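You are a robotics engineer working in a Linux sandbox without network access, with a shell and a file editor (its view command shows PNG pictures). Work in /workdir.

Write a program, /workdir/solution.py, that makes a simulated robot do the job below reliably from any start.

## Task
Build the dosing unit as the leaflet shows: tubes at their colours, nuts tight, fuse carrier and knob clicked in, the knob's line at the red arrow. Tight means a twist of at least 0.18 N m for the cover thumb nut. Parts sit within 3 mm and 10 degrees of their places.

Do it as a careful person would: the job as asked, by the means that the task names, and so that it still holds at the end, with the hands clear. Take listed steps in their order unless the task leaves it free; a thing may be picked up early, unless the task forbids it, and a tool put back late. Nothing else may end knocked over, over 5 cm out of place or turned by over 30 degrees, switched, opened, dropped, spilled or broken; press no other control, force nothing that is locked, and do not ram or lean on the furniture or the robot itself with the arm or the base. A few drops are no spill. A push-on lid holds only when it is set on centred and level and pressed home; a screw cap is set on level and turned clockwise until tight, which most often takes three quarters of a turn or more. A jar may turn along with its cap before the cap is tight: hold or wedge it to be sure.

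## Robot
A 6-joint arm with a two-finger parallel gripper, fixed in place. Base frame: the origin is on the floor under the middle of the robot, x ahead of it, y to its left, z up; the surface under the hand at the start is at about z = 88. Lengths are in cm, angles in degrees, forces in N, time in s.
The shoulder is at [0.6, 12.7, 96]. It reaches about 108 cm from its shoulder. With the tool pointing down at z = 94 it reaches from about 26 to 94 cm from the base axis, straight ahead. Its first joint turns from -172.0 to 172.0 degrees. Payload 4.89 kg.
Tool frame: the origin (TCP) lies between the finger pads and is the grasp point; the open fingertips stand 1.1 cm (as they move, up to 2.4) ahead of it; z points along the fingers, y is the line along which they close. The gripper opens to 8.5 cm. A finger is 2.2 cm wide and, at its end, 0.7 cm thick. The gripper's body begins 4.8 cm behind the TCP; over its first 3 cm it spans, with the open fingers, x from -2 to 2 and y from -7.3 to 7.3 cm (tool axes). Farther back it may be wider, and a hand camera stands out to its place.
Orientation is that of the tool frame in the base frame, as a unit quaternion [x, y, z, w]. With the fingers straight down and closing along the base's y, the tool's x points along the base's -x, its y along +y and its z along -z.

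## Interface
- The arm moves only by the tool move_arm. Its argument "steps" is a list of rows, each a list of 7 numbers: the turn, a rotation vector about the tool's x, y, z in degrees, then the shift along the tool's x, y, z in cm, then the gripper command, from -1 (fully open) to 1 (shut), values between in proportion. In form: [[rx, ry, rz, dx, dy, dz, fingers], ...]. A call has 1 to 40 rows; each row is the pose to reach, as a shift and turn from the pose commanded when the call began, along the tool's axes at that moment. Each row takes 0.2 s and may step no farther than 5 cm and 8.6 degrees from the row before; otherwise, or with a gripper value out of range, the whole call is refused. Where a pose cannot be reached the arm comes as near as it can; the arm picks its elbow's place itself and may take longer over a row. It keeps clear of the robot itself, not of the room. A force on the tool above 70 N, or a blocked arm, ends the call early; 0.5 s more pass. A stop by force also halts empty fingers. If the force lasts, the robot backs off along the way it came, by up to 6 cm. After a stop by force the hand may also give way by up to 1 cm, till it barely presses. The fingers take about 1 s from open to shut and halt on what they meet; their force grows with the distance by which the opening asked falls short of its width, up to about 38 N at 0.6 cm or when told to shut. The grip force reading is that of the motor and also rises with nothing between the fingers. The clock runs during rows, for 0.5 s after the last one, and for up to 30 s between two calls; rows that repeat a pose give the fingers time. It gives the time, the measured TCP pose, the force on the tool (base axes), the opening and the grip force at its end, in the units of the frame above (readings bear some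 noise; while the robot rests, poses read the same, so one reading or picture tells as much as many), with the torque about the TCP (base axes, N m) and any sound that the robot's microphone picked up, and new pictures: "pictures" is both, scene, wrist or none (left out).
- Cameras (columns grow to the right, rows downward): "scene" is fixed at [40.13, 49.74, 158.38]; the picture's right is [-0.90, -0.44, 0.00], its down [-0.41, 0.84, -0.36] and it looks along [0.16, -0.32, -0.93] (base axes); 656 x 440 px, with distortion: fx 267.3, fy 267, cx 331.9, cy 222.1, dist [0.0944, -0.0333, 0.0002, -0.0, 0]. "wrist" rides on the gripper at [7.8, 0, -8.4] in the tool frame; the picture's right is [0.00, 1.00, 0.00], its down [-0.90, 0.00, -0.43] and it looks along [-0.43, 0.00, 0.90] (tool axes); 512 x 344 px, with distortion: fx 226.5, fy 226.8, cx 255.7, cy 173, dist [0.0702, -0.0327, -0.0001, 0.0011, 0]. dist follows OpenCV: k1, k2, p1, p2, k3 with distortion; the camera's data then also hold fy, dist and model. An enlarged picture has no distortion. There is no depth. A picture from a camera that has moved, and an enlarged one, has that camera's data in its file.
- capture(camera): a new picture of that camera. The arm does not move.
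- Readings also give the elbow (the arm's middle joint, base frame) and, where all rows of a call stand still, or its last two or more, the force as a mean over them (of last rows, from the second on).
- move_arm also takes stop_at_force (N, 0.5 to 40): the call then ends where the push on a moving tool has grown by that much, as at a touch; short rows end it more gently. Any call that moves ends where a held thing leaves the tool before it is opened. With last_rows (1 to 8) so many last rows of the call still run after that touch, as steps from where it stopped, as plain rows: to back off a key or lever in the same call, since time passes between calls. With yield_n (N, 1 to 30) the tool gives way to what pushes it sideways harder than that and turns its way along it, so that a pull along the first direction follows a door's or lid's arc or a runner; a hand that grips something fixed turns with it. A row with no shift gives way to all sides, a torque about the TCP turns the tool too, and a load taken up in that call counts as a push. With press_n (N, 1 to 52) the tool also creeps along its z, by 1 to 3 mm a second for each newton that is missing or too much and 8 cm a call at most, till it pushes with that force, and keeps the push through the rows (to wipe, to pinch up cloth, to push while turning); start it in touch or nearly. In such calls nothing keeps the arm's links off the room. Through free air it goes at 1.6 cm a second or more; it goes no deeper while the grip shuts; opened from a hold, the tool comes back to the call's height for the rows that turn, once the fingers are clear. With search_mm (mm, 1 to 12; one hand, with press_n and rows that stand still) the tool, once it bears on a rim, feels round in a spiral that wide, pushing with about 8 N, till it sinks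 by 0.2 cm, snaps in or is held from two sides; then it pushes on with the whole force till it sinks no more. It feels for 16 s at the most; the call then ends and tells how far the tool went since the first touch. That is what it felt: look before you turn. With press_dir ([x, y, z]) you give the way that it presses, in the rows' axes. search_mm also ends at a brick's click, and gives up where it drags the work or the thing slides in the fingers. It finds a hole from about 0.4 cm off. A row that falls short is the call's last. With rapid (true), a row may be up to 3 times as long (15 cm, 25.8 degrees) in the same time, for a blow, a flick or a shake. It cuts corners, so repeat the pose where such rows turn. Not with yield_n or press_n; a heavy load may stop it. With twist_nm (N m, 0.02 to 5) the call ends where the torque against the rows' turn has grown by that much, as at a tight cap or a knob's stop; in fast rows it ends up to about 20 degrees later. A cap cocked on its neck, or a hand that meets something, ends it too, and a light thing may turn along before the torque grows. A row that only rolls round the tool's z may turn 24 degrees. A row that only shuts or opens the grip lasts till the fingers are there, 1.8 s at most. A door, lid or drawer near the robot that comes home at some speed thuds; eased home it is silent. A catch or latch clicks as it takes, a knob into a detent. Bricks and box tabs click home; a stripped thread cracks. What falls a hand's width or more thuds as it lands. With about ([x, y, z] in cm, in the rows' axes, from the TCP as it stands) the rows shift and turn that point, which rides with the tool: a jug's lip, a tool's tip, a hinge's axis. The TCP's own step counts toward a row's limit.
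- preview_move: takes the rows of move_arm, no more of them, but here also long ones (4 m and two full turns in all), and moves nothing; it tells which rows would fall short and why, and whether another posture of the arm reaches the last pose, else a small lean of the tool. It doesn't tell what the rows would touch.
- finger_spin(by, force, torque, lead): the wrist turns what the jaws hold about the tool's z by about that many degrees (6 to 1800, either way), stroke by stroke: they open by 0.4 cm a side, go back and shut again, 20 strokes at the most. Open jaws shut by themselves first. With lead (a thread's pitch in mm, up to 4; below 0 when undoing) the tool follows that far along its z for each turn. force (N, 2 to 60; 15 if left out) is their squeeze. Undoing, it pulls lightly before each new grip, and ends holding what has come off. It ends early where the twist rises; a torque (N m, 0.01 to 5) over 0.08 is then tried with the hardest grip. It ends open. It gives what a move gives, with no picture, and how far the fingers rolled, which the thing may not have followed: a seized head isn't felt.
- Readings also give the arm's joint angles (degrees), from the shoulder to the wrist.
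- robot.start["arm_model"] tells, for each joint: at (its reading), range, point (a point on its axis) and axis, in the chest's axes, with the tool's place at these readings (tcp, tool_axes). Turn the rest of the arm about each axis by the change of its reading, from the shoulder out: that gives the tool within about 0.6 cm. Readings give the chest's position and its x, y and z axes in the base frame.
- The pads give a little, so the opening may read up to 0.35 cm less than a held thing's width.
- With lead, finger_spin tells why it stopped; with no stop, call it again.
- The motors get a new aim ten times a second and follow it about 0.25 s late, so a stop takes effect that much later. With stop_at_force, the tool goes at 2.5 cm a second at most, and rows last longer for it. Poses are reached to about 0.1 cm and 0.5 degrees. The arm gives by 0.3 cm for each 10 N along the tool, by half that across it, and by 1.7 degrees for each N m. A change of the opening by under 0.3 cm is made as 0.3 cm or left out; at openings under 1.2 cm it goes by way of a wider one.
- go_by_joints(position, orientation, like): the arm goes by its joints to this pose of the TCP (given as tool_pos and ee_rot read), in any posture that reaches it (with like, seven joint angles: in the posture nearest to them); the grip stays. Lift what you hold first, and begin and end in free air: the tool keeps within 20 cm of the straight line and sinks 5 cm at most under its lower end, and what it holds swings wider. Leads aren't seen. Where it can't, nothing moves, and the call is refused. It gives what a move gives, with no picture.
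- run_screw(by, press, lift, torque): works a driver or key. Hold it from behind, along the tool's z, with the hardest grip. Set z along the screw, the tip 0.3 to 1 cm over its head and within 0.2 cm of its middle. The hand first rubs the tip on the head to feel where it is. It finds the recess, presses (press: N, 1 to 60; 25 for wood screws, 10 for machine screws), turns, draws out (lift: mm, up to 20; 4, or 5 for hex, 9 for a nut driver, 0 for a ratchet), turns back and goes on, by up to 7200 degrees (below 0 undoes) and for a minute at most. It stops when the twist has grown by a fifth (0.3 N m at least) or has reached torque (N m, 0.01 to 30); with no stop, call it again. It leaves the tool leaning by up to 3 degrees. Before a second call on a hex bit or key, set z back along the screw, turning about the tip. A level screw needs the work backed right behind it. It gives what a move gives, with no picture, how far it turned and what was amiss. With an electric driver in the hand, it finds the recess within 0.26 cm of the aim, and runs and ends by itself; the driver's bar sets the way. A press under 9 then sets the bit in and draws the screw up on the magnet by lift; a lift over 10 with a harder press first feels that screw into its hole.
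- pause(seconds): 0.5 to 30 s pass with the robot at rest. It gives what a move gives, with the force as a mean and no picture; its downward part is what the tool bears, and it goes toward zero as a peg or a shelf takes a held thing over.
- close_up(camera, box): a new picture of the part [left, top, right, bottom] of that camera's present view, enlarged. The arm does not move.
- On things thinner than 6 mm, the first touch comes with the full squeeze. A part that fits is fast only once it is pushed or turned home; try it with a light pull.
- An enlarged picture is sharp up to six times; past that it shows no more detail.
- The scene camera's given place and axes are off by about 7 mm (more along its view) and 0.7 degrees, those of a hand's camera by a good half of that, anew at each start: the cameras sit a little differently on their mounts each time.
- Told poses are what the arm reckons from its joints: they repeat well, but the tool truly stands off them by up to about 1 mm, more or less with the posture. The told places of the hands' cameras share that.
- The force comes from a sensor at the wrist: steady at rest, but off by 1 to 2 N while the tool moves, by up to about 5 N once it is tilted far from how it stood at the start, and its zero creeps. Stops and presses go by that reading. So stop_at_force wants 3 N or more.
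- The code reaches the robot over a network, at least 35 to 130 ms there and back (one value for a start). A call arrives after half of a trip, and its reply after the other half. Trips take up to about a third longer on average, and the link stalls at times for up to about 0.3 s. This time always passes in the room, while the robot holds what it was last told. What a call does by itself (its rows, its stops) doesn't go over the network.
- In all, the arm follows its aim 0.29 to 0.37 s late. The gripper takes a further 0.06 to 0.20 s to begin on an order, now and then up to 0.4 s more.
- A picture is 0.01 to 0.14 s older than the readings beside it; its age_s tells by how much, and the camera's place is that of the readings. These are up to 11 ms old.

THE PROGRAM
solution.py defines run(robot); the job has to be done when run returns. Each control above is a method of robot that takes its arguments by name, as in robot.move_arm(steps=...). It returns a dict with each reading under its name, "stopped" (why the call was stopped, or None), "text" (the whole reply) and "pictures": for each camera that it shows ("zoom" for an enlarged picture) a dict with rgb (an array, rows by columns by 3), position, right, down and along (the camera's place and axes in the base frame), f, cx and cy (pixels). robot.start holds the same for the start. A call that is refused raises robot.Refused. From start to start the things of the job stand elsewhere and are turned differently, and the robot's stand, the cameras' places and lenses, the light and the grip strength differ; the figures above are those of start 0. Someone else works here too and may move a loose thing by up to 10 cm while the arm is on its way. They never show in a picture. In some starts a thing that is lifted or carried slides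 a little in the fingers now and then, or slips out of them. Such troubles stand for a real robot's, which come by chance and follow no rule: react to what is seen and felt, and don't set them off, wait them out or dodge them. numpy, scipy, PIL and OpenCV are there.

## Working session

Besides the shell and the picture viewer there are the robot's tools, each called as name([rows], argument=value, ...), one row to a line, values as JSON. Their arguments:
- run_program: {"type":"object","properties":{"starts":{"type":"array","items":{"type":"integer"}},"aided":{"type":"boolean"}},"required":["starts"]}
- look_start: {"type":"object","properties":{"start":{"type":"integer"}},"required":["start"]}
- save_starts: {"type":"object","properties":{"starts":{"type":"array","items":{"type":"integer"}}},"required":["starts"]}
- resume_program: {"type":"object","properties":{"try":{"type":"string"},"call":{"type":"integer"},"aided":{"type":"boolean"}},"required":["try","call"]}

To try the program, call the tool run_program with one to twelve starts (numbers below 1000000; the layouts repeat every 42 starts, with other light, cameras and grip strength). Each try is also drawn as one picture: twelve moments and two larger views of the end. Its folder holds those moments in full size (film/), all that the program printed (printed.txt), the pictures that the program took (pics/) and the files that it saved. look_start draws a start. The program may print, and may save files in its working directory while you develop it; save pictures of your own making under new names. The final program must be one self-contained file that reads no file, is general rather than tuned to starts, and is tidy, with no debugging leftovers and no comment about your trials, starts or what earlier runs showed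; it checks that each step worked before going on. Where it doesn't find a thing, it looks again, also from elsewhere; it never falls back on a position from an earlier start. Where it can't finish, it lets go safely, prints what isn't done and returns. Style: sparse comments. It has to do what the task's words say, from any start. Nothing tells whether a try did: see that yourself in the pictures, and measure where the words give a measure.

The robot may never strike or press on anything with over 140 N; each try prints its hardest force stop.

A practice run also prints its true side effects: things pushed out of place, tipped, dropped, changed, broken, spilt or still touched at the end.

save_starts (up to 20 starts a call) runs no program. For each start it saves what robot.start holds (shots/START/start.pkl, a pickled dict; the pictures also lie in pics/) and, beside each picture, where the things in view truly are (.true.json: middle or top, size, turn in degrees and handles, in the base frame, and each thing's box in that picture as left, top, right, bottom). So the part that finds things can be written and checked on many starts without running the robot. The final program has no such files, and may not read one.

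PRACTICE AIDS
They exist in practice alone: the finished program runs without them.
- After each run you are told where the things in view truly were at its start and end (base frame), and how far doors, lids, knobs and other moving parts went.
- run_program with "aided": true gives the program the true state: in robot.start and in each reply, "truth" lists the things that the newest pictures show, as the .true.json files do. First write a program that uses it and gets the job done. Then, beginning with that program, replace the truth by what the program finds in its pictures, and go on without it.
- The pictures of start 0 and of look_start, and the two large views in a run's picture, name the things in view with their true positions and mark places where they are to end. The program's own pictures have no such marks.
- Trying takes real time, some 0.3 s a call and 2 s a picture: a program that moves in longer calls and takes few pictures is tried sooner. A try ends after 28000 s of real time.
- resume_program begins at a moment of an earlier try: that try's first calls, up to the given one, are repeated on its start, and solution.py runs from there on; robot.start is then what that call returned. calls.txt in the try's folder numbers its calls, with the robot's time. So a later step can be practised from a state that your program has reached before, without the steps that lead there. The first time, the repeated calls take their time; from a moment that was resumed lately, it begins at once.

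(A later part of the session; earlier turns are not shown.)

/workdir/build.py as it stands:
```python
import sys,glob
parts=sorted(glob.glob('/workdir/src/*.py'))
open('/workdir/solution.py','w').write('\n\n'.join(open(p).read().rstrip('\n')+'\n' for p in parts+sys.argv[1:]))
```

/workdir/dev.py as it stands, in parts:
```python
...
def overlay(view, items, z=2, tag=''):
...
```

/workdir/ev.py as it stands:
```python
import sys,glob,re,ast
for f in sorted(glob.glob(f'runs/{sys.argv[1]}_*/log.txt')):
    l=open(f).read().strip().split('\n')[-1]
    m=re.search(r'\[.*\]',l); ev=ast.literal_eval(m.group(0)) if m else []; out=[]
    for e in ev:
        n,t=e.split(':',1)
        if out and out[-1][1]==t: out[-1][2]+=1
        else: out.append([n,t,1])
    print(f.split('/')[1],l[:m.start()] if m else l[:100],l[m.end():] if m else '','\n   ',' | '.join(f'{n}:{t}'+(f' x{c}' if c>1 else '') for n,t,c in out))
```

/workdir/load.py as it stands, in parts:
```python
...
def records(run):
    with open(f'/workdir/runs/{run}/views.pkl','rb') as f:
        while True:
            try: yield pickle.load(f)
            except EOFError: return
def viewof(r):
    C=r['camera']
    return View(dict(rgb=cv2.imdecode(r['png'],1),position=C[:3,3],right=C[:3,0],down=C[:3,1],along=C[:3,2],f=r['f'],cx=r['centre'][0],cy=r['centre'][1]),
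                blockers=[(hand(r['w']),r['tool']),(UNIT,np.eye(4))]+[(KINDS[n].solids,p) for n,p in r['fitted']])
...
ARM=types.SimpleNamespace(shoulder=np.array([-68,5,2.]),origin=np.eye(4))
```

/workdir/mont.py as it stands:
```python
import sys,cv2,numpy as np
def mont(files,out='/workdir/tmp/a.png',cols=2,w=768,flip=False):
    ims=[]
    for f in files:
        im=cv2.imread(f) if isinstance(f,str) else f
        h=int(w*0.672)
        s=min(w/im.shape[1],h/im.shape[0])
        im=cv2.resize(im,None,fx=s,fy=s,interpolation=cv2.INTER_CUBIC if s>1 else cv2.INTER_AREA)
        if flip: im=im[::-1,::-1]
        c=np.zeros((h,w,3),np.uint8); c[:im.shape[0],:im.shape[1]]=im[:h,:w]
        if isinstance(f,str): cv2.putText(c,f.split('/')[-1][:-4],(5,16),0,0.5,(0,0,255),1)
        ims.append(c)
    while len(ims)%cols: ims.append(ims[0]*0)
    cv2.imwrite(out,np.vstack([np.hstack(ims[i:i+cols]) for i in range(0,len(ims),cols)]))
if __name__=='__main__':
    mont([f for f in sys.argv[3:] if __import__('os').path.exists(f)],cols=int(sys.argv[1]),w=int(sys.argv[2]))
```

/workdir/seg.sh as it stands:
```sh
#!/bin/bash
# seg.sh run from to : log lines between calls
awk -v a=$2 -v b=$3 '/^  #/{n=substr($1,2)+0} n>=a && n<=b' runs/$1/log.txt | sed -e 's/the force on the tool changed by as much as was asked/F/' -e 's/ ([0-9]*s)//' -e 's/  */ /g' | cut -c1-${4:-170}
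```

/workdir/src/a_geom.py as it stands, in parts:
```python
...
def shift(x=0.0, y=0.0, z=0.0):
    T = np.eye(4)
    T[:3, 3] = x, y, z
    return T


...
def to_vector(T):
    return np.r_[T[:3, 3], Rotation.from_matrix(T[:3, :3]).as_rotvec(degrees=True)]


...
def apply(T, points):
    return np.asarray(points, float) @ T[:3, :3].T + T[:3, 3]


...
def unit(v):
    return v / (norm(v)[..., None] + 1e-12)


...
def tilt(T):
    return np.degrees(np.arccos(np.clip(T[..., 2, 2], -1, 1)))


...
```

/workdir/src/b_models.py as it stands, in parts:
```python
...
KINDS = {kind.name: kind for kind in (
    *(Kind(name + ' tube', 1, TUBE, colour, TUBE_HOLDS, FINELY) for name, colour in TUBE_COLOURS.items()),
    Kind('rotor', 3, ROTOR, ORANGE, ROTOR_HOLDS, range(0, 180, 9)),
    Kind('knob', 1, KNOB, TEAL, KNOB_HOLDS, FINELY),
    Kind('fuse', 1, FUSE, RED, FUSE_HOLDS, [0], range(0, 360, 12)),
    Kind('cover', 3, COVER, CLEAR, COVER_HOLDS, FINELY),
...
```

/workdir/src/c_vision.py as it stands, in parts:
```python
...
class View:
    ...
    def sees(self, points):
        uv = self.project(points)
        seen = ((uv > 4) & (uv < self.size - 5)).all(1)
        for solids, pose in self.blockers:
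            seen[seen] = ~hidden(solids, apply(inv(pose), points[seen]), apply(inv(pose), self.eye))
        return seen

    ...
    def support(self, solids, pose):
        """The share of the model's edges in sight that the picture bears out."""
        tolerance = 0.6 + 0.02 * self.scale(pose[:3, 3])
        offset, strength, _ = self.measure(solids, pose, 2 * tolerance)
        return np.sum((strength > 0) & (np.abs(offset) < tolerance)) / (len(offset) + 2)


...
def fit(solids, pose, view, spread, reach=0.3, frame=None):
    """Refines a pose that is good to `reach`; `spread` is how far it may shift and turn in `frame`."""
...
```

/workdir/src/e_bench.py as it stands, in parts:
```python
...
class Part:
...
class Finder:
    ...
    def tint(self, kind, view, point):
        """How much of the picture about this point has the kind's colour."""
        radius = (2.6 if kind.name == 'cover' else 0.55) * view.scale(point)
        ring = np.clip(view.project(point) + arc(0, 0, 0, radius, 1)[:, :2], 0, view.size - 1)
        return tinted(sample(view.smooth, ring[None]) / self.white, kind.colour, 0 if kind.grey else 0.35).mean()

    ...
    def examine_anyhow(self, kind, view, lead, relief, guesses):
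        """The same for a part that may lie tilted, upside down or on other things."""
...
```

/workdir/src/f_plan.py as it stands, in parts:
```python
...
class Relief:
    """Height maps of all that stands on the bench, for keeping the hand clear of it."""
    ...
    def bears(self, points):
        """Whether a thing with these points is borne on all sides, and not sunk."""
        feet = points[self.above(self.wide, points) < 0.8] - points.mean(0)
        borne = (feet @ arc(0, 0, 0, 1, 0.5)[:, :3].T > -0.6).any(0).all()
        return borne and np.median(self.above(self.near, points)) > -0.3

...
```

```bash
cd /workdir && cat hooks.py dev.py load.py ed.py; cat tmp/t24.py; cat tmp/t24_old.txt
```

```text
import os, traceback
cv2.setNumThreads(1)
SKIP_TURN = True
DROP_P = 0.8
GUTTER_P = 0.15
ORIGIN_P = 0
GO_ON = True
WHEN = (0.6, 0.99)
LAST = 9
ODDS = dict(cover=.3, nut=.3, knob=.3, fuse=.3, tube=.17, rotor=.25, roller=.6)
RESUME = None
SPECIAL = lambda job: False
RNG = np.random.default_rng(); PEND = [None]
N = [0]; EVENTS = []; T0 = time.time()
LOGF = open('log.txt', 'w', buffering=1)
def log(*a): print(*a, file=LOGF)
def keep(**k):
    with open('views.pkl', 'ab') as f: pickle.dump(dict(n=N[0], **k), f)
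class Spy:
    def __init__(s, robot):
        s.r = robot; s.start = robot.start; s.Refused = robot.Refused
    def __getattr__(s, name):
        def call(**kw):
            cut = None
            assert N[0] < 1150
            if name == 'move_arm' and PEND[0] is not None:
                st = kw['steps']; cut = int(PEND[0] * len(st)); PEND[0] = None
                kw['steps'] = st[:cut] + [[*x[:6], 1 - 2 * min(JOB.arm.width + 1.5, 8.5) / 8.5] for x in (st + st[-1:] * 2)[cut:cut + 3]]
            t0 = time.time(); r = getattr(s.r, name)(**kw); N[0] += 1
            if cut is not None: r['text'] += '\nTEST left the tool'; r['stopped'] = 'test'
            if name not in ('close_up', 'capture'):
                known = ('chest', 'elbow', 'joint', 'ee_rot', 'mean force', 'time_s', 'tool_pos', 'ft_force', 'wrist_torque', 'gripper_width', 'grasp_force')
                extra = ' | '.join(l.split('; the commanded')[0] for l in r['text'].split('\n') if not l.startswith(known))
                T = inv(JOB.arm.origin) @ from_vector(np.r_[r['tool_pos'], Rotation.from_quat(r['ee_rot']).as_rotvec(degrees=True)])
                log(f"  #{N[0]} ({time.time()-t0:.0f}s) t{r['time_s']:.0f}", *(f'{k[:6]}={len(v) if k == "steps" else v}' for k, v in kw.items()), T[:3, 3], f"y{wrap(heading(T[:,1])-90):.0f} l{180-tilt(T):.0f} j{r['joint angles'][-1]:.0f} F{r['ft_force']} M{r['wrist_torque'][2]} w{r['gripper_width']} g{r['grasp_force']}", extra)
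            return r
        return call
def snap(view, items, tag, **k):
    cv2.imwrite(f'o{N[0]:04d}_{tag.split()[0]}.jpg', overlay(view, items, tag=f'{N[0]} {tag}'), [1, 80])
    keep(tag=tag, png=cv2.imencode('.png', view.rgb)[1], camera=view.camera, f=view.f, centre=view.centre, tool=JOB.arm.pose, w=JOB.arm.width, fitted=[(p.kind.name, p.pose) for p in JOB.fitted], white=JOB.finder.white, **k)
def hook(cls):
    def deco(f):
        old = getattr(cls, f.__name__)
        setattr(cls, f.__name__, lambda self, *a, **k: f(self, lambda *b, **c: old(self, *b, **c), *a, **k))
    return deco
def pv(T): return f'{T[:3,3]} yaw{heading(T[:,0]) if tilt(T)<60 else heading(-T[:,2]):.1f} tilt{tilt(T):.1f}'
@hook(Finder)
def examine(self, old, kind, view, lead, astray):
    p = old(kind, view, lead, astray); log('examine', N[0], kind.name, lead.round(1), pv(p.pose) if p.support else '', f'{p.support:.2f}')
    snap(view, [p.model] if p.support else [], f'ex_{kind.name} {p.support:.2f}', kind=kind.name, lead=lead, pose=p.pose, loose=[(q.kind.name, q.pose) for q in JOB.loose]); return p
@hook(Finder)
def examine_anyhow(self, old, kind, view, lead, *a):
    p = old(kind, view, lead, *a); log('anyhow', N[0], kind.name, pv(p.pose) if p.support else '', f'{p.support:.2f}')
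    if p.support > .4: cv2.imwrite(f'o{N[0]:04d}_any.jpg', overlay(view, [p.model], tag=f'{N[0]} any {p.support:.2f} t{tilt(p.pose):.0f}'), [1, 80])
    return p
@hook(Finder)
def leads(self, old, kind, view, known, astray):
    r = old(kind, view, known, astray)
    if astray:
        im = view.rgb[:, :, ::-1].copy()
        for q in r: cv2.circle(im, (int(q[0]), int(q[1])), 9, (255, 0, 255), 1)
        cv2.imwrite(f'o{self.gl:04d}_gl.jpg', im)
        keep(tag='gl', kind=kind.name, png=cv2.imencode('.png', view.rgb)[1], camera=view.camera, f=view.f, centre=view.centre, tool=JOB.arm.pose, w=JOB.arm.width, fitted=[], white=self.white)
    return r
@hook(Job)
def insert(self, old, *a):
    if self.may_drop:
        self.may_drop = False
        if not self.held.kind.flat and RNG.random() < GUTTER_P:
            self.travel(down((21.5, RNG.uniform(0, 25), 2), 0, 20)); EVENTS.append(f'{N[0]}:GUTTER'); PEND[0] = 0.3
            self.move(shift(z=.2) @ self.arm.pose, rest=3)
        PEND[0] = RNG.uniform(*WHEN)
    return old(*a)
@hook(Job)
def look(self, old, *a):
    self.view = old(*a); return self.view
@hook(Job)
def glance(self, old, *a):
    self.finder.gl = N[0] + 1; log('glance', N[0] + 1, [k.name for k in KINDS.values() if self.missing(k)]); return old(*a)
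@hook(Job)
def choose(self, old, *a):
    p = old(*a)
    if p is NO_PLAN: log('plan NONE', [q.at for q in a[0]]); return p
    T = p.part.pose @ p.grip
    log('plan', f'{p.cost:.1f} w{p.width}', p.part.at, f'yaw{wrap(heading(T[:,1])-90):.0f} lean{180-tilt(T):.0f} tip', apply(p.grip, (0, 0, fingertip(p.width))), '->', pv(p.goal)); return p
@hook(Job)
def measure_hold(self, old):
    h = self.held; v = old(); k = h.kind
    d = np.r_[apply(self.held.pose, k.middle) - apply(h.pose, k.middle), to_vector(self.held.pose @ inv(h.pose))[3:]]
    log('hold', N[0], k.name, d, round(self.held.support, 2))
    if norm(d[:3]) > .25 or abs(d[4]) > 4: EVENTS.append(f'{N[0]}:{k.name} slid {norm(d[:3]):.1f}/{d[4]:.0f}')
    b = v.blockers; v.blockers = b[:-1]
    snap(v, [(k.solids, self.arm.pose @ self.held.pose)], f'hold_{k.name} {self.held.support:.2f}', kind=k.name, before=h.pose, after=self.held.pose); v.blockers = b
    return v
@hook(Job)
def unit_error(self, old, view, place):
    e = old(view, place); log('unit', to_vector(inv(place) @ e @ place)[:3], round(view.support(UNIT, e), 2)); return e
@hook(Job)
def lower(self, old, *a, **k):
    r = old(*a, **k); log('lowered', round(r, 2)); return r
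@hook(Job)
def seated(self, old, kind, seat):
    if SKIP_TURN and kind.name == 'nut': seat = shift(z=.55) @ seat
    try: return old(kind, seat)
    finally:
        v = self.view; s, p = v.blockers.pop() if v.blockers[-1][0] is kind.solids else (kind.solids, seat); su = v.support(s, p)
        log('seated', N[0], kind.name, to_vector(inv(seat) @ p), round(su, 2)); snap(v, [(s, p)], f'seat_{kind.name} {su:.2f}', kind=kind.name, seat=seat, pose=p)
@hook(Job)
def tighten(self, old, seat):
    if SKIP_TURN:
        return self.release()
    return old(seat)
@hook(Job)
def install(self, old, name, seat):
    self.step += 1
    if self.step > LAST: return seat
    if SPECIAL(self):
        globals()['NO_PLAN'] = NO_PLAN._replace(cost=16.5); globals()['DROP_P'] = 0
        if name != 'cover': return seat
    if self.step <= self.skip: return self.fitted[min(self.step, len(self.fitted)) - 1].pose
    log('=====', name, seat[:3, 3], 'call', N[0], f'real {time.time()-T0:.0f} cpu {time.process_time():.0f}')
    keep(tag='state', name=name, step=self.step, study=self.study, origin=self.arm.origin, mount=self.arm.mount, white=self.finder.white, loose=[(p.kind.name, p.pose, p.support) for p in self.loose], fitted=[(p.kind.name, p.pose) for p in self.fitted])
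    self.doing = name; self.may_drop = RNG.random() < DROP_P * ODDS[name.split()[-1]]
    if RNG.random() < ORIGIN_P:
        self.arm.origin = self.arm.origin @ shift(*RNG.uniform(-.8, .8, 2)) @ turn('z', RNG.uniform(-1.5, 1.5)); EVENTS.append(f'{N[0]}:ORIGIN')
    try: return old(name, seat)
    except Stuck as e:
        if not GO_ON: raise
        log('STUCK', N[0], e); EVENTS.append(f'{N[0]}:STUCK {e}'); self.recover(); self.fitted.append(Part(KINDS[name], shift(90, 90, -20))); return seat
@hook(Job)
def follow_unit(self, old):
    o = self.arm.origin; old(); e = to_vector(inv(self.origin0) @ self.arm.origin)
    log('follow', N[0], to_vector(inv(o) @ self.arm.origin), 'left', e)
    if o is not self.arm.origin: EVENTS.append(f'{N[0]}:FOLLOWED left {norm(e[:3]):.2f}/{e[5]:.2f}')
@hook(Job)
def study_unit(self, old):
    self.step = self.skip = 0
    if not RESUME:
        self.study = old(); self.origin0 = self.arm.origin; log('study', self.study, to_vector(self.arm.origin)); return self.study
    with open(f'/workdir/runs/{RESUME[0]}/views.pkl', 'rb') as f:
        while True:
            try: r = pickle.load(f)
            except EOFError: break
            if r['n'] > RESUME[1]: break
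            if r['tag'] == 'state': s = r
    self.arm.origin, self.arm.mount, self.finder, self.skip = s['origin'], s['mount'], Finder(s['white']), s['step'] - 1
    self.loose, self.fitted = ([Part(KINDS[n], *p) for n, *p in s[k]] for k in ('loose', 'fitted'))
    self.study = s['study']; return self.study
def _mishap(self, text):
    Exception.__init__(self, text); log('MISHAP', N[0], text); EVENTS.append(f'{N[0]}:{getattr(JOB, "doing", "")}: {"TESTDROP" if "TEST" in JOB.arm.reply["text"] else text}')
Mishap.__init__ = _mishap
def run(robot):
    global JOB
    JOB = Job(Spy(robot)); end = 'DONE'
    try: JOB.build(); JOB.leave()
    except Exception as e:
        log(traceback.format_exc()[-900:]); end = repr(e)
    log('END', end, len(JOB.fitted), EVENTS, f'real {time.time()-T0:.0f} cpu {time.process_time():.0f}')
    print(end, len(JOB.fitted), len(EVENTS))
# ---- dev helpers (not part of the final program)
import pickle, time
np.set_printoptions(suppress=True, linewidth=170, precision=2)
def overlay(view, items, z=2, tag=''):
    im = cv2.resize(view.rgb[:, :, ::-1], None, fx=z, fy=z, interpolation=cv2.INTER_CUBIC)
    for solids, pose in items:
        e = view.outline(solids, pose); e = e[view.sees(apply(pose, e[:, :3]))]
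        if not len(e): continue
        tol = 0.6 + 0.02 * view.scale(pose[:3, 3])
        uv, n = view.normals(e, pose); d, s = view.offsets(uv, n, 2 * tol)
        for p, h in zip(uv, (s > 0) & (abs(d) < tol)):
            cv2.circle(im, tuple((((p + .5) * z - .5) * 16).round().astype(int)), 20, (0, 255, 0) if h else (0, 0, 255), -1, cv2.LINE_AA, 4)
    cv2.putText(im, tag, (4, im.shape[0] - 12), 0, 1.3, (255, 0, 255), 3)
    return im
import glob,sys
sys.path.insert(0,'/workdir'); sys.path.insert(0,'/workdir/tmp')
for _p in sorted(glob.glob('/workdir/src/*.py'))+['/workdir/dev.py']:
    exec(compile(open(_p).read(),_p,'exec'))
from mont import mont
def undist(p):
    K=np.array([[p['f'],0,p['cx']],[0,p['fy'],p['cy']],[0,0,1]]); K2=K.copy(); K2[1,1]=p['f']
    return {**p,'rgb':cv2.undistort(p['rgb'],K,np.array(p['dist']),None,K2)}
def true_unit(s):
    from lay2 import frame
    R,o,t,a=frame(s%42)
    return shift(*o,94)@turn('z',a)@shift(-3.55,2.04)
def toolT(e):
    T=shift(*e['p']); T[:3,:3]=Rotation.from_quat(e['q']).as_matrix(); return T
def survey(run):
    L=pickle.load(open(run+'/log.pkl','rb')); info=[e for e in L if 'unit' in e][0]; U,M=info['unit'],info['mount']
    import os; f=run.replace('runs/','tmp/cal_')+'.pkl'
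    if os.path.exists(f): U,M=pickle.load(open(f,'rb'))
    es=[e for e in L if e.get('cam')=='wrist' and 'dist' not in e['pic']]
    return U,M,[View(e['pic'],U,M,[(hand(e['w']),inv(U)@toolT(e))]) for e in es],es
def truths(es,U):
    seen={}
    for e in es:
        for t in e['truth'] or []:
            if 'centre' in t: seen[(t['name'],tuple(np.round(t['centre'],0)))]={**t,'u':apply(inv(U),t['centre'])}
    return [t for k,t in sorted(seen.items())]
def getwhite(v,U):
    P=(grid([-10.3,-9.3],[-15,-12,-9,-2,0,2,9,12,15],[0]))
    return np.median(sample(v.smooth,v.project(P[v.sees(P)])[None])[0],0)
def records(run):
    with open(f'/workdir/runs/{run}/views.pkl','rb') as f:
        while True:
            try: yield pickle.load(f)
            except EOFError: return
def viewof(r):
    C=r['camera']
    return View(dict(rgb=cv2.imdecode(r['png'],1),position=C[:3,3],right=C[:3,0],down=C[:3,1],along=C[:3,2],f=r['f'],cx=r['centre'][0],cy=r['centre'][1]),
                blockers=[(hand(r['w']),r['tool']),(UNIT,np.eye(4))]+[(KINDS[n].solids,p) for n,p in r['fitted']])
import types
ARM=types.SimpleNamespace(shoulder=np.array([-68,5,2.]),origin=np.eye(4))
def sub(p, a, b):
    p=p if '.' in p else __import__('glob').glob(f'/workdir/src/{p}_*.py')[0]
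    s=open(p).read(); assert a in s, (p, a[:60]); open(p,'w').write(s.replace(a,b))
def between(p, a, b, new):
    p=p if '.' in p else __import__('glob').glob(f'/workdir/src/{p}_*.py')[0]
    s=open(p).read(); i=s.index(a); j=s.index(b,i) if b else len(s); open(p,'w').write(s[:i]+new+s[j:])
exec(open('/workdir/tmp/t4.py').read().split("if __name__")[0])
cases=pickle.load(open(f'/workdir/tmp/cases{sys.argv[1]}.pkl','rb')); U=true_unit(9)
J.arm=types.SimpleNamespace(shoulder=apply(inv(U),SHOULDER),pose=down((0,0,12),0),origin=U)
for i,(n,pose,f) in list(enumerate(cases))[int(sys.argv[2])::2]:
    part=Part(KINDS[n],pose); part.astray=True; J.fitted=[Part(KINDS[a],p) for a,p in f]; J.loose=[part]; t=time.time()
    if part.at[2]<-1: continue
    p=J.choose([part],[shift(y=-11.8)@seats[n]@turn('z',a) for a in FITTINGS[n].turns])
    print(f'{i:02d}',n,len(f),part.at.round(1),f'T{tilt(pose):.0f}','NONE' if p is NO_PLAN else f'w{p.width:.2f} c{p.cost:.1f} {desc(part.pose@p.grip)} tip{apply(p.grip,(0,0,fingertip(p.width))).round(1)}',f'{time.time()-t:.0f}s',flush=True)
00 rotor 1 [-0.4 -1.2  1.4] T3 w0.50 c13.4 y-10t3 tip[-2.2  0.   0.6] 2s
01 rotor 1 [-2.5  1.5  1.8] T11 w0.50 c13.5 y3t1 tip[ 2.7 -0.   0.7] 2s
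02 rotor 1 [0.1 1.5 1.4] T3 w4.04 c45.6 y-120t10 tip[-0.1 -0.7  1. ] 8s
03 rotor 1 [-1.8 -1.7  1.4] T0 w4.10 c17.0 y-84t0 tip[0.  0.  1.2] 2s
04 rotor 1 [-1.2  1.1  1.4] T0 w0.50 c14.2 y25t10 tip[2.1 0.  0.7] 2s
05 rotor 1 [ 1.9 -0.5  1. ] T84 NONE 33s
06 rotor 1 [-0.2  1.1  0.9] T95 w4.10 c33.8 y-98t11 tip[0.  0.1 1.6] 3s
07 rotor 1 [-2.8 -0.2  1.4] T0 w0.50 c15.2 y94t10 tip[1.7 0.  1. ] 2s
08 rotor 1 [ 0.1 -1.5  1.4] T2 w4.03 c45.7 y120t10 tip[ 0.1 -0.7  1. ] 9s
09 rotor 1 [-1.6  0.2  1.4] T0 w0.50 c15.8 y72t10 tip[-2.1  0.   0.9] 2s
10 rotor 1 [ 0.9 -0.8  1.2] T120 w2.00 c45.2 y-55t47 tip[-0.8 -0.   1. ] 9s
11 rotor 1 [1.  0.8 2. ] T33 w0.50 c25.9 y-71t36 tip[-2.   0.   1.2] 2s
12 rotor 2 [0.9 1.9 2.2] T0 w4.10 c61.7 y60t0 tip[-0.  -0.6  1.3] 28s
13 rotor 2 [3.3 4.5 1.4] T0 w4.10 c16.0 y46t10 tip[-0.   0.5  0.8] 2s
14 rotor 2 [-3.3  0.3  1.4] T0 w0.50 c16.2 y-82t10 tip[2.3 0.  0.9] 2s
15 rotor 2 [-1.3 -1.6  1.4] T0 w4.10 c18.0 y-88t10 tip[ 0.  -0.5  0.9] 2s
16 roller 3 [-1.9 -1.9  1.2] T0 w1.78 c5.6 y77t0 tip[-0.   0.   1.1] 1s
17 roller 3 [5.4 2.3 1.2] T0 w1.78 c3.1 y33t10 tip[-0.2  0.2  0.6] 1s
18 roller 3 [-1.1  2.1  0.9] T90 w1.78 c41.6 y-77t23 tip[-0.  -0.1  1.3] 2s
19 roller 3 [-2.9  1.8  0.9] T90 w1.78 c60.1 y-47t4 tip[ 0.  -0.1  0.7] 10s
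20 roller 3 [ 3.5 -4.   0.9] T90 w1.67 c30.1 y120t0 tip[-0.1 -0.7  0.8] 2s
21 roller 3 [-1.5 -1.4  1.2] T0 w1.78 c8.1 y77t10 tip[-0.4  0.2  1.2] 1s
22 roller 3 [1.1 1.5 0.4] T180 w1.77 c69.9 y60t30 tip[ 0.7 -0.2  0.7] 25s
23 roller 3 [3.3 4.3 1.2] T0 w1.78 c3.0 y48t0 tip[0.  0.  0.7] 1s
24 roller 6 [0.8 1.5 1.5] T41 w1.78 c63.1 y-92t41 tip[ 0.7 -0.2  1. ] 31s
25 roller 6 [2.2 5.  1.2] T0 w1.78 c3.2 y65t0 tip[-0.  -0.   0.7] 1s
26 roller 6 [-3.5  0.5  1.2] T0 w1.78 c3.6 y-7t10 tip[-0.1 -0.   0.8] 1s
27 roller 6 [-0.3 -3.9  3.8] T0 w1.78 c0.9 y5t0 tip[ 0.  -0.   0.7] 1s
28 roller 6 [-0.2 -1.7  1.5] T36 w1.78 c8.6 y84t16 tip[0.3 0.1 1. ] 0s
29 roller 6 [-0.1 -1.7  0.9] T90 w1.67 c37.2 y93t12 tip[0.2 0.6 0.8] 2s
30 roller 4 [1.3 1.1 1.5] T38 w1.78 c59.6 y-132t38 tip[-0.4 -0.6  1. ] 31s
31 roller 4 [ 0.9 -1.1  1. ] T83 w2.08 c61.3 y135t0 tip[0.1 0.3 1.6] 25s
32 roller 4 [-2.6 -1.6  0.9] T90 w1.67 c62.6 y87t18 tip[-0.7 -0.1  0.8] 10s
33 roller 4 [-1.4 -1.8  0.9] T90 NONE 9s
34 roller 4 [-1.9  1.9  1.2] T0 w1.78 c5.8 y-79t0 tip[0.  0.  1.1] 1s
35 roller 4 [ 2.4 -5.   0.4] T180 w1.80 c45.8 y105t0 tip[ 0.  -0.   1.4] 9s
36 roller 7 [ 0.1 -1.7  0.9] T90 NONE 29s
37 roller 7 [-3.   1.9  1.2] T0 w1.78 c5.5 y-74t0 tip[-0.  -0.   1.1] 1s
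38 roller 7 [-0.9  5.9  0.9] T90 w1.78 c32.8 y-85t4 tip[-0.1  0.   1.2] 2s
39 roller 7 [-3.4 -0.7  1.2] T0 w1.78 c5.1 y21t0 tip[-0.  -0.   1.1] 1s
```

```bash
cd /workdir && cp -r src tmp/src_bak_ctx3 && python3 build.py && python3 ev.py 028 | cut -c1-700; ls runs/028_start345 | head -80 | tr '\n' ' '; ./seg.sh 028_start345 95 135 170 | head -90
```

```text
028_start340 END DONE 9   real 1043 cpu 156 
    61:rotor: it is no longer there | 75:rotor: TESTDROP | 155:roller: TESTDROP x5
028_start345 END AssertionError() 5   real 3707 cpu 1287 
    103:rotor: it left the fingers | 112:rotor: it is no longer there | 123:rotor: there was no room to take it | 133:rotor: it is no longer there x4 | 177:rotor: there was no room to take it | 187:rotor: it is no longer there x2 | 296:STUCK no rotor is in sight | 321:roller: TESTDROP | 533:roller: the fingers met something | 578:roller: TESTDROP | 661:roller: the fingers met something | 668:roller: it is no longer there | 680:roller: there was no room to take it | 695:roller: it is no longer there | 1072:roller: it did not go on x2 | 1114:roller: it left the fingers | 1123:roller: it is no longer there
028_start350 END AssertionError() 5   real 2306 cpu 562 
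    88:rotor: TESTDROP | 104:rotor slid 0.2/-15 | 125:rotor: it did not go on | 134:FOLLOWED left 0.26/-0.38 | 153:rotor: it is no longer there | 185:GUTTER | 186:roller: TESTDROP | 777:GUTTER | 778:roller: TESTDROP
028_start355 END DONE 9   real 1541 cpu 257 
    87:rotor: TESTDROP | 166:roller: TESTDROP x2 | 456:roller slid 0.5/-2 | 523:roller: TESTDROP | 560:roller: it did not go on | 563:roller slid 0.2/4 | 610:roller: TESTDROP
028_start360 END DONE 9   real 1185 cpu 187 
    130:roller: TESTDROP x2 | 356:roller: it is no longer there | 374:roller slid 0.3/0
028_start365 END DONE 9   real 1289 cpu 242 
    105:rotor: TESTDROP | 186:roller: TESTDROP | 239:roller slid 0.3/-0 | 272:roller: TESTDROP x2 | 362:roller: there was no room to take it x2
calls.txt film film.png log.txt o0021_ex_rotor.jpg o0022_ex_fuse.jpg o0023_ex_nut.jpg o0024_ex_nut.jpg o0025_ex_nut.jpg o0026_ex_roller.jpg o0027_ex_roller.jpg o0028_ex_roller.jpg o0029_ex_roller.jpg o0032_ex_blue.jpg o0033_ex_rotor.jpg o0034_ex_rotor.jpg o0035_ex_roller.jpg o0038_ex_yellow.jpg o0041_ex_pink.jpg o0042_ex_roller.jpg o0043_ex_roller.jpg o0046_ex_pink.jpg o0049_ex_cover.jpg o0052_ex_knob.jpg o0053_ex_knob.jpg o0054_ex_cover.jpg o0055_ex_cover.jpg o0058_ex_knob.jpg o0059_ex_cover.jpg o0062_ex_knob.jpg o0064_ex_rotor.jpg o0071_hold_rotor.jpg o0077_seat_rotor.jpg o0080_ex_rotor.jpg o0088_hold_rotor.jpg o0094_seat_rotor.jpg o0098_ex_rotor.jpg o0109_gl.jpg o0110_any.jpg o0110_ex_rotor.jpg o0112_ex_rotor.jpg o0118_gl.jpg o0119_any.jpg o0119_ex_rotor.jpg o0129_gl.jpg o0130_any.jpg o0130_ex_rotor.jpg o0133_ex_rotor.jpg o0139_gl.jpg o0140_any.jpg o0140_ex_rotor.jpg o0143_any.jpg o0143_ex_rotor.jpg o0149_gl.jpg o0150_any.jpg o0150_ex_rotor.jpg o0153_ex_rotor.jpg o0159_gl.jpg o0160_any.jpg o0160_ex_rotor.jpg o0163_any.jpg o0163_ex_rotor.jpg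 o0169_gl.jpg o0170_any.jpg o0170_ex_rotor.jpg o0172_gl.jpg o0173_any.jpg o0173_ex_rotor.jpg o0183_gl.jpg o0184_any.jpg o0184_ex_rotor.jpg o0187_any.jpg o0187_ex_rotor.jpg o0193_gl.jpg o0194_any.jpg o0194_ex_rotor.jpg o0196_gl.jpg o0197_any.jpg o0197_ex_rotor.jpg o0200_any.jpg  #95 t144 steps=35 [ 7.14 -6.84 7.68] y38 l10 j-55 F[-0.5, 0.3, -0.1] M0.04 w4.64 g0.1 
 #96 t147 steps=11 [ 9.66 -9. 7.71] y105 l10 j-123 F[-0.2, -0.2, 0.4] M0.03 w4.64 g0.1 
 #97 t150 steps=3 stop_a=10 [ 9.62 -9.02 2.74] y105 l10 j-123 F[-0.2, -0.2, 0.4] M0.04 w4.64 g0.1 
examine 98 rotor [ 9.7 -9.4 -3.5] [ 9.72 -9.35 -4.79] yaw105.2 tilt0.0 0.87
plan 4.3 w1.6 [ 9.72 -9.35 -3.44] yaw105 lean10 tip [0.35 0. 1.03] -> [ 0. -11.8 0.06] yaw0.0 tilt0.0
 #99 t152 steps=4 stop_a=10 [ 9.55 -8.58 2.64] y105 l10 j-122 F[0.5, -0.8, 0.5] M0.02 w2.62 g0.2 
 #100 t154 steps=1 stop_a=8 [ 9.55 -8.58 -1.34] y105 l10 j-123 F[0.9, -0.5, 1.2] M0.01 w2.62 g0.2 
 #101 t156 steps=3 [ 9.56 -8.58 -1.34] y105 l10 j-123 F[0.8, -0.2, 1.2] M0.02 w1.57 g29.7 
 #102 t157 steps=3 [ 9.54 -8.6 2.64] y105 l10 j-123 F[0.3, -0.8, -0.4] M0.0 w1.57 g30.0 
 #103 t162 steps=21 [ 0.79 -11.86 9.59] y0 l10 j-24 F[0.9, -0.2, 1.2] M-0.02 w0.0 g22.2 stopped in row 21: the held thing left the tool
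MISHAP 103 it left the fingers
 #104 t164 steps=3 [ 0.79 -11.86 9.61] y0 l10 j-24 F[1.3, -0.1, 0.9] M-0.02 w0.61 g0.2 
 #105 t165 steps=2 [ 0.73 -11.86 11.99] y0 l10 j-24 F[0.4, 0.9, 0.4] M-0.01 w0.61 g0.0 
 #106 t168 steps=7 [-6.97 -0.01 15.03] y0 l0 j-17 F[0.6, -0.8, 0.0] M0.0 w8.51 g0.1 
follow 107 [ 0. 0. 0. -0. -0. -0.] left [ 0. 0. 0. -0. -0. -0.]
 #108 t173 steps=7 [ 0.74 -11.93 11.96] y0 l0 j-25 F[0.0, -0.2, 0.1] M0.0 w8.51 g0.0 
glance 109 ['rotor']
examine 110 rotor [ 0.4 -10.6 1.4] [-0.53 -9.98 0. ] yaw98.3 tilt0.0 0.25
anyhow 110 rotor [ 0.31 -11.25 0.8 ] yaw-105.0 tilt83.4 0.75
plan 63.0 w3.774539111668459 [ 0.65 -9.96 0.95] yaw-135 lean0 tip [0.36 0.1 0.22] -> [-21.35 -1.3 -4.38] yaw-105.0 tilt83.4
 #111 t208 steps=22 [ 0.72 -11.13 7.17] y-135 l0 j111 F[0.2, -0.6, 0.2] M0.01 w6.85 g0.0 
examine 112 rotor [ 0.7 -10. 1. ] [ 0.39 -10. 0. ] yaw72.5 tilt0.0 0.26
anyhow 112 rotor [ 0.8 -9.39 1.02] yaw75.3 tilt95.8 0.37
MISHAP 112 it is no longer there
 #113 t214 steps=3 [ 0.72 -11.13 7.17] y-135 l0 j111 F[0.2, -0.3, 0.0] M0.0 w7.42 g0.1 
 #114 t215 steps=3 [ 0.71 -11.14 11.17] y-135 l0 j111 F[0.1, -0.6, -0.4] M-0.02 w7.42 g0.1 
 #115 t221 steps=22 [-7.02 0.05 15.01] y0 l0 j-17 F[0.1, -0.8, 0.4] M-0.02 w8.51 g0.2 
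follow 116 [ 0. 0. 0. -0. -0. -0.] left [ 0. 0. 0. -0. -0. -0.]
 #117 t225 steps=7 [ 0.65 -10.01 12.02] y0 l0 j-24 F[0.7, 0.7, 0.5] M0.01 w8.51 g0.0 
glance 118 ['rotor']
examine 119 rotor [ 0.4 -10.6 1.3] [-0.53 -9.94 -0. ] yaw97.8 tilt0.0 0.22
anyhow 119 rotor [ 0.27 -11.34 0.85] yaw-105.1 tilt87.7 0.74
plan NONE [array([ 0.63, -10.04, 0.9 ])]
 #120 t258 steps=8 [ -1.3 -10.65 8.71] y-30 l0 j5 F[0.5, -0.6, 0.3] M0.02 w0.0 g23.7 
 #121 t264 steps=24 stop_a=3 [ -1.28 -10.64 4.07] y-30 l0 j5 F[-0.3, -0.3, 0.0] M0.0 w0.0 g24.0 
 #122 t265 steps=5 press_=5 press_=[1.2246467991473532e-16, -0.0, 1.0] [ -1.29 -10.64 3.85] y-30 l0 j5 F[-0.8, 0.2, 3.7] M0.0 w0.0 g23.8 
 #123 t269 steps=13 stop_a=15 press_=5 press_=[1.2246467991473532e-16, -0.0, 1.0] [ -3.1 -12.43 2.44] y-30 l0 j3 F[0.1, -0.3, 0.5] M0.01 w0.0 g23.5 
MISHAP 123 there was no room to take it
 #124 t271 steps=3 [ -2.97 -12.38 2.44] y-30 l0 j3 F[4.0, 0.0, -0.2] M0.0 w0.58 g0.2 
 #125 t272 steps=3 [ -3. -12.39 6.37] y-30 l0 j3 F[-0.3, -0.2, -0.5] M-0.01 w0.61 g0.1 
 #126 t274 steps=8 [-7. 0.04 14.93] y0 l0 j-17 F[0.4, 0.1, 0.8] M0.0 w8.51 g0.1 
follow 127 [ 0. 0. 0. -0. -0. -0.] left [ 0. 0. 0. -0. -0. -0.]
 #128 t279 steps=7 [ 0.67 -10.04 11.91] y0 l0 j-24 F[-0.3, 0.0, 0.1] M0.0 w8.51 g0.0 
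glance 129 ['rotor']
examine 130 rotor [ 0.3 -10.5 1.4] [-0.45 -9.89 0. ] yaw82.1 tilt0.0 0.35
anyhow 130 rotor [ 0.27 -11.25 0.74] yaw-103.2 tilt89.2 0.88
plan 63.8 w3.520053607864451 [ 0.57 -9.93 0.76] yaw-135 lean0 tip [-0.24 -0.07 0.27] -> [-21.31 -1.31 -3.91] yaw-103.2 tilt89.2
 #131 t315 steps=22 [ 0.58 -10.99 8.15] y-135 l0 j111 F[-0.1, -0.2, 1.2] M-0.01 w6.53 g0.1 
 #132 t316 steps=2 stop_a=10 [ 0.48 -11.03 7.14] y-135 l0 j111 F[0.2, 0.2, 0.2] M0.02 w6.53 g0.0 
examine 133 rotor [ 0.6 -9.9 0.8] [ 0.26 -10.23 0. ] yaw70.8 tilt0.0 0.26
anyhow 133 rotor [ 0.29 -11.14 1.06] yaw-104.5 tilt87.9 0.35
MISHAP 133 it is no longer there
 #134 t322 steps=3 [ 0.48 -11.03 7.14] y-135 l0 j111 F[0.4, 0.2, 0.3] M0.01 w7.1 g0.1 
 #135 t323 steps=3 [ 0.47 -11.01 11.12] y-135 l0 j111 F[0.4, -0.8, 0.1] M-0.01 w7.1 g0.0 
```

```bash
cd /workdir && python3 mont.py 3 600 runs/028_start345/o0110_any.jpg runs/028_start345/o0112_ex_rotor.jpg runs/028_start345/o0130_any.jpg runs/028_start345/o0133_ex_rotor.jpg runs/028_start345/o0184_any.jpg runs/028_start345/o0197_any.jpg; cat tmp/t4.py; cat tmp/settle.py | head -80
```

```text
exec(open('/workdir/load.py').read())
import types,json
from lay2 import frame
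J=Job.__new__(Job); J.loose=[]; J.fitted=[]; J.held=None; J.failed=[]
def desc(T): return f'y{wrap(heading(T[:,1])-90):.0f}t{180-tilt(T):.0f}'
seats={'rotor':shift(0,0,.06),'roller':shift(1.8,0,.41),'nut':shift(STUD,0,2.9),'knob':shift(*KNOB_AT,.2),'fuse':shift(*FUSE_AT),'cover':shift(0,-11.8,2.6),'blue tube':shift(0,0,.8)}
def parts_of(s):
    U=true_unit(s); out=[]
    for t in frame(s)[2]:
        n={'rotor':'rotor','roller':'roller','cartridge':'blue tube','cover':'cover','nut':'nut'}[t['name'].split()[-1]]; k=KINDS[n]
        c=apply(inv(U),t['centre']); yaw=t['yaw']-heading(U[:,0])+90
        mid=(k.dense.min(0)+k.dense.max(0))/2
        P=shift(*c[:2],ground(c))@turn('z',yaw)@shift(-mid[0],0,0)
        if k.flat and abs(c[2]-mid[2]-P[2,3])>.09:
            T=tippings(k,P)
            if T: P=min(T,key=lambda T:abs(apply(T,mid)[2]-c[2]))
        out.append(Part(k,P))
    return U,out
if __name__=='__main__':
  for s in range(42):
    U,J.loose=parts_of(s); J.arm=types.SimpleNamespace(shoulder=apply(inv(U),SHOULDER),pose=down((0,0,12),0),origin=U)
    for part in J.loose:
        k=part.kind; seat=seats[k.name]; t=time.time()
        p=J.choose([part],[seat@turn('z',a) for a in FITTINGS[k.name.split()[-1]].turns])
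        if p is NO_PLAN: print(s,k.name,part.at.round(1),f'yaw{heading(part.pose[:,0]):.0f} t{tilt(part.pose):.0f} NONE')
        elif p.cost>4.5 or not within(p.goal,seat,1,360): print(s,k.name,part.at.round(1),f'yaw{heading(part.pose[:,0]):.0f} t{tilt(part.pose):.0f} w{p.width} c{p.cost:.1f} {desc(part.pose@p.grip)}',within(p.goal,seat,1,360),f'{time.time()-t:.0f}s')
exec(open('/workdir/load.py').read())
# rough resting poses of dropped parts, by lowering the centre of mass over a fine height map
C=.04; LO=np.array([-14,-20.]); rng=np.random.default_rng(int(sys.argv[1]))
def hmap(fitted):
    xs=np.arange(-14,10,C); ys=np.arange(-20,20,C); G=grid(xs,ys,[0]); H=np.full(len(G),MAT)
    for solids,pose in [(UNIT,np.eye(4))]+[p.model for p in fitted]:
        L=apply(inv(pose),G)
        for s in bodies(solids):
            m=np.flatnonzero(((L[:,:2]>s.lo[:2])&(L[:,:2]<s.hi[:2])).all(1)); P=L[m].copy(); P[:,2]=(s.lo[2]+s.hi[2])/2
            m=m[s.holds(P)]; H[m]=np.maximum(H[m],s.hi[2]+pose[2,3])
    return H.reshape(len(xs),-1)
def settle(k,H):
    P=cloud(k.solids,.16); com=P.mean(0); P=P-com
    def z(xy,R):
        Q=P@R.T; i=np.clip(np.int32((Q[:,:2]+xy-LO)/C),0,np.array(H.shape)-1); return (H[i[:,0],i[:,1]]-Q[:,2]).max()+.03
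    xy=rng.uniform((-5,-4.5),(4,4.5)); R=Rotation.from_rotvec(rng.normal(0,.6,3)).as_matrix()@turn('z',rng.uniform(0,360))[:3,:3]; h=z(xy,R)
    for i in range(3000):
        s=rng.choice([.25,.5,1]); xy2=xy+rng.normal(0,.08*s,2); R2=Rotation.from_rotvec(rng.normal(0,.07*s,3)).as_matrix()@R; h2=z(xy2,R2)
        if h2<h: xy,R,h=xy2,R2,h2
    T=shift(*xy,h); T[:3,:3]=R; return T@shift(*-com)
rot=[('rotor',shift(0,y,.06)) for y in PUMPS]; rol=[('roller',shift(x,y,.41)) for y in PUMPS for x in (PIN,-PIN)]
tub=[('blue tube',shift(0,y,.8)) for y in PUMPS]; cov=[('cover',shift(0,y,2.6)) for y in PUMPS]
cases=[]
for n,f,c in (('rotor',rot[:1],12),('rotor',rot[:2],4),('roller',rot,8),('roller',rot+rol[:3],6),('roller',rot+rol[3:4],6),('roller',rot+rol[:4],4),('nut',rot+rol+tub+cov,0)):
    H=hmap([Part(KINDS[a],p) for a,p in f])
    for _ in range(c): cases.append((n,settle(KINDS[n],H),f))
pickle.dump(cases,open(f'/workdir/tmp/cases{sys.argv[1]}.pkl','wb'))
```

View /workdir/tmp/a.png

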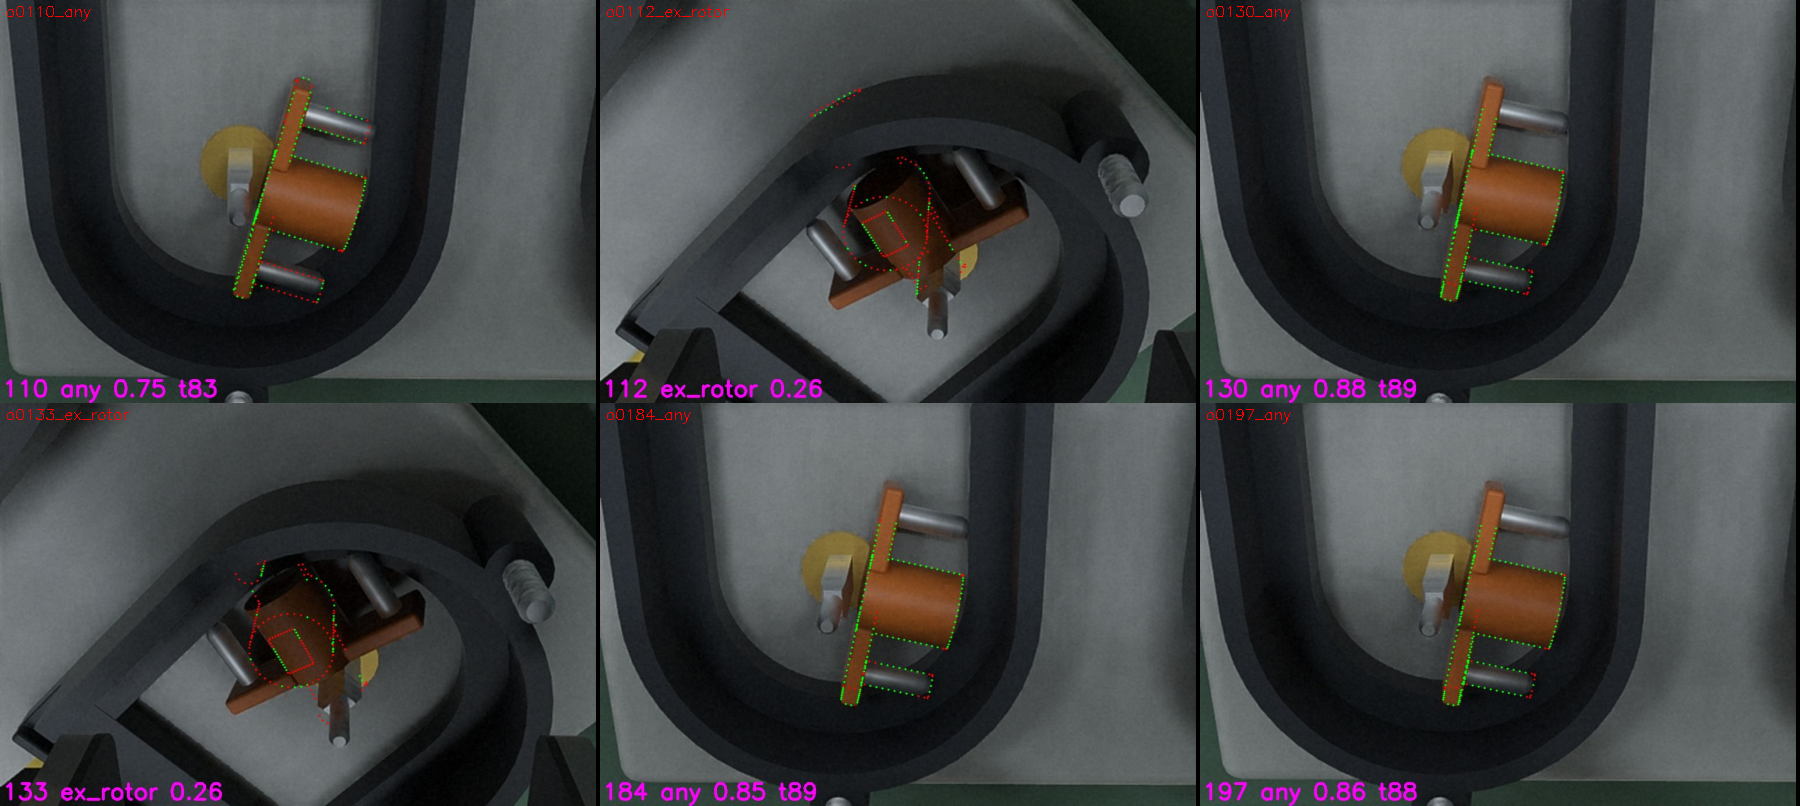

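```bash
cd /workdir && export OMP_NUM_THREADS=1 OPENBLAS_NUM_THREADS=1 && ls -la runs/028_start345/views.pkl runs/028_start350/views.pkl; cat > tmp/t30.py <<'E'
exec(open('/workdir/load.py').read())
R={}
for r in records('028_start345'):
    if r['tag'].startswith('ex_') and 105<r['n']<205: R[r['n']]=r
    if r['n']>205: break
print(list(R))
k=KINDS['rotor']
r=R[130]; F=Finder(r['white']); v=viewof(r)
rel=Relief([Part(KINDS[n],p) for n,p in r['fitted']],ARM,[])
p=F.examine_anyhow(k,v,r['lead'],rel,[]); print(p.support,to_vector(p.pose))
v2=viewof(R[133]); ray=unit(p.at-v.eye); ims=[]
for d in (-.6,-.45,-.3,-.15,0,.15,.3):
    g=shift(*d*ray)@p.pose; s0=v2.support(k.solids,g)
    for reach in (.3,.2): g=fit(k.solids,g,v2,[.5,.5,.5,8,8,8],reach,g@shift(*k.middle))
    print(d,round(s0,2),round(v2.support(k.solids,g),2),round(v.support(k.solids,g),2),apply(g,k.middle),tilt(g),F.tint(k,v2,apply(g,k.middle)),v2.sees(apply(g,k.sparse)).mean(),rel.bears(apply(g,k.sparse)))
    cv2.imwrite(f'tmp/q{len(ims)}.jpg',overlay(v2,[(k.solids,g)],tag=str(d))); ims.append(1)
E
timeout 500 python3 tmp/t30.py && python3 mont.py 3 600 tmp/q[0-5].jpg
```

```text
-rw-r--r-- 1 agent agent 164262073 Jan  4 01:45 runs/028_start345/views.pkl
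-rw-r--r-- 1 agent agent 184713482 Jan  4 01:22 runs/028_start350/views.pkl
[110, 112, 119, 130, 133, 140, 143, 150, 153, 160, 163, 170, 173, 184, 187, 194, 197, 200]
0.875 [  0.27 -11.25   0.74 -27.85 100.9   93.12]
-0.6 0.27 0.27 0.14 [ 0.44 -9.84  1.55] 89.55911793121179 0.9047619047619048 0.9583333333333334 True
-0.45 0.19 0.24 0.24 [ 0.33 -9.98  1.03] 88.78834580701839 0.8943661971830986 0.8333333333333334 True
-0.3 0.24 0.43 0.47 [  0.51 -10.01   0.87] 94.17845218711831 0.8156028368794326 0.8214285714285714 True
-0.15 0.31 0.33 0.15 [ 0.62 -9.88  1.13] 91.03487985548587 0.7777777777777778 0.8988095238095238 True
0 0.22 0.35 0.23 [ 0.63 -9.84  1.11] 87.90068482473292 0.7430555555555556 0.8869047619047619 True
0.15 0.26 0.33 0.3 [ 0.74 -9.98  0.67] 93.92669064488166 0.5460992907801419 0.7738095238095238 True
0.3 0.2 0.3 0.54 [ 0.64 -9.98  0.45] 90.74614878153082 0.5107913669064749 0.6369047619047619 True
```

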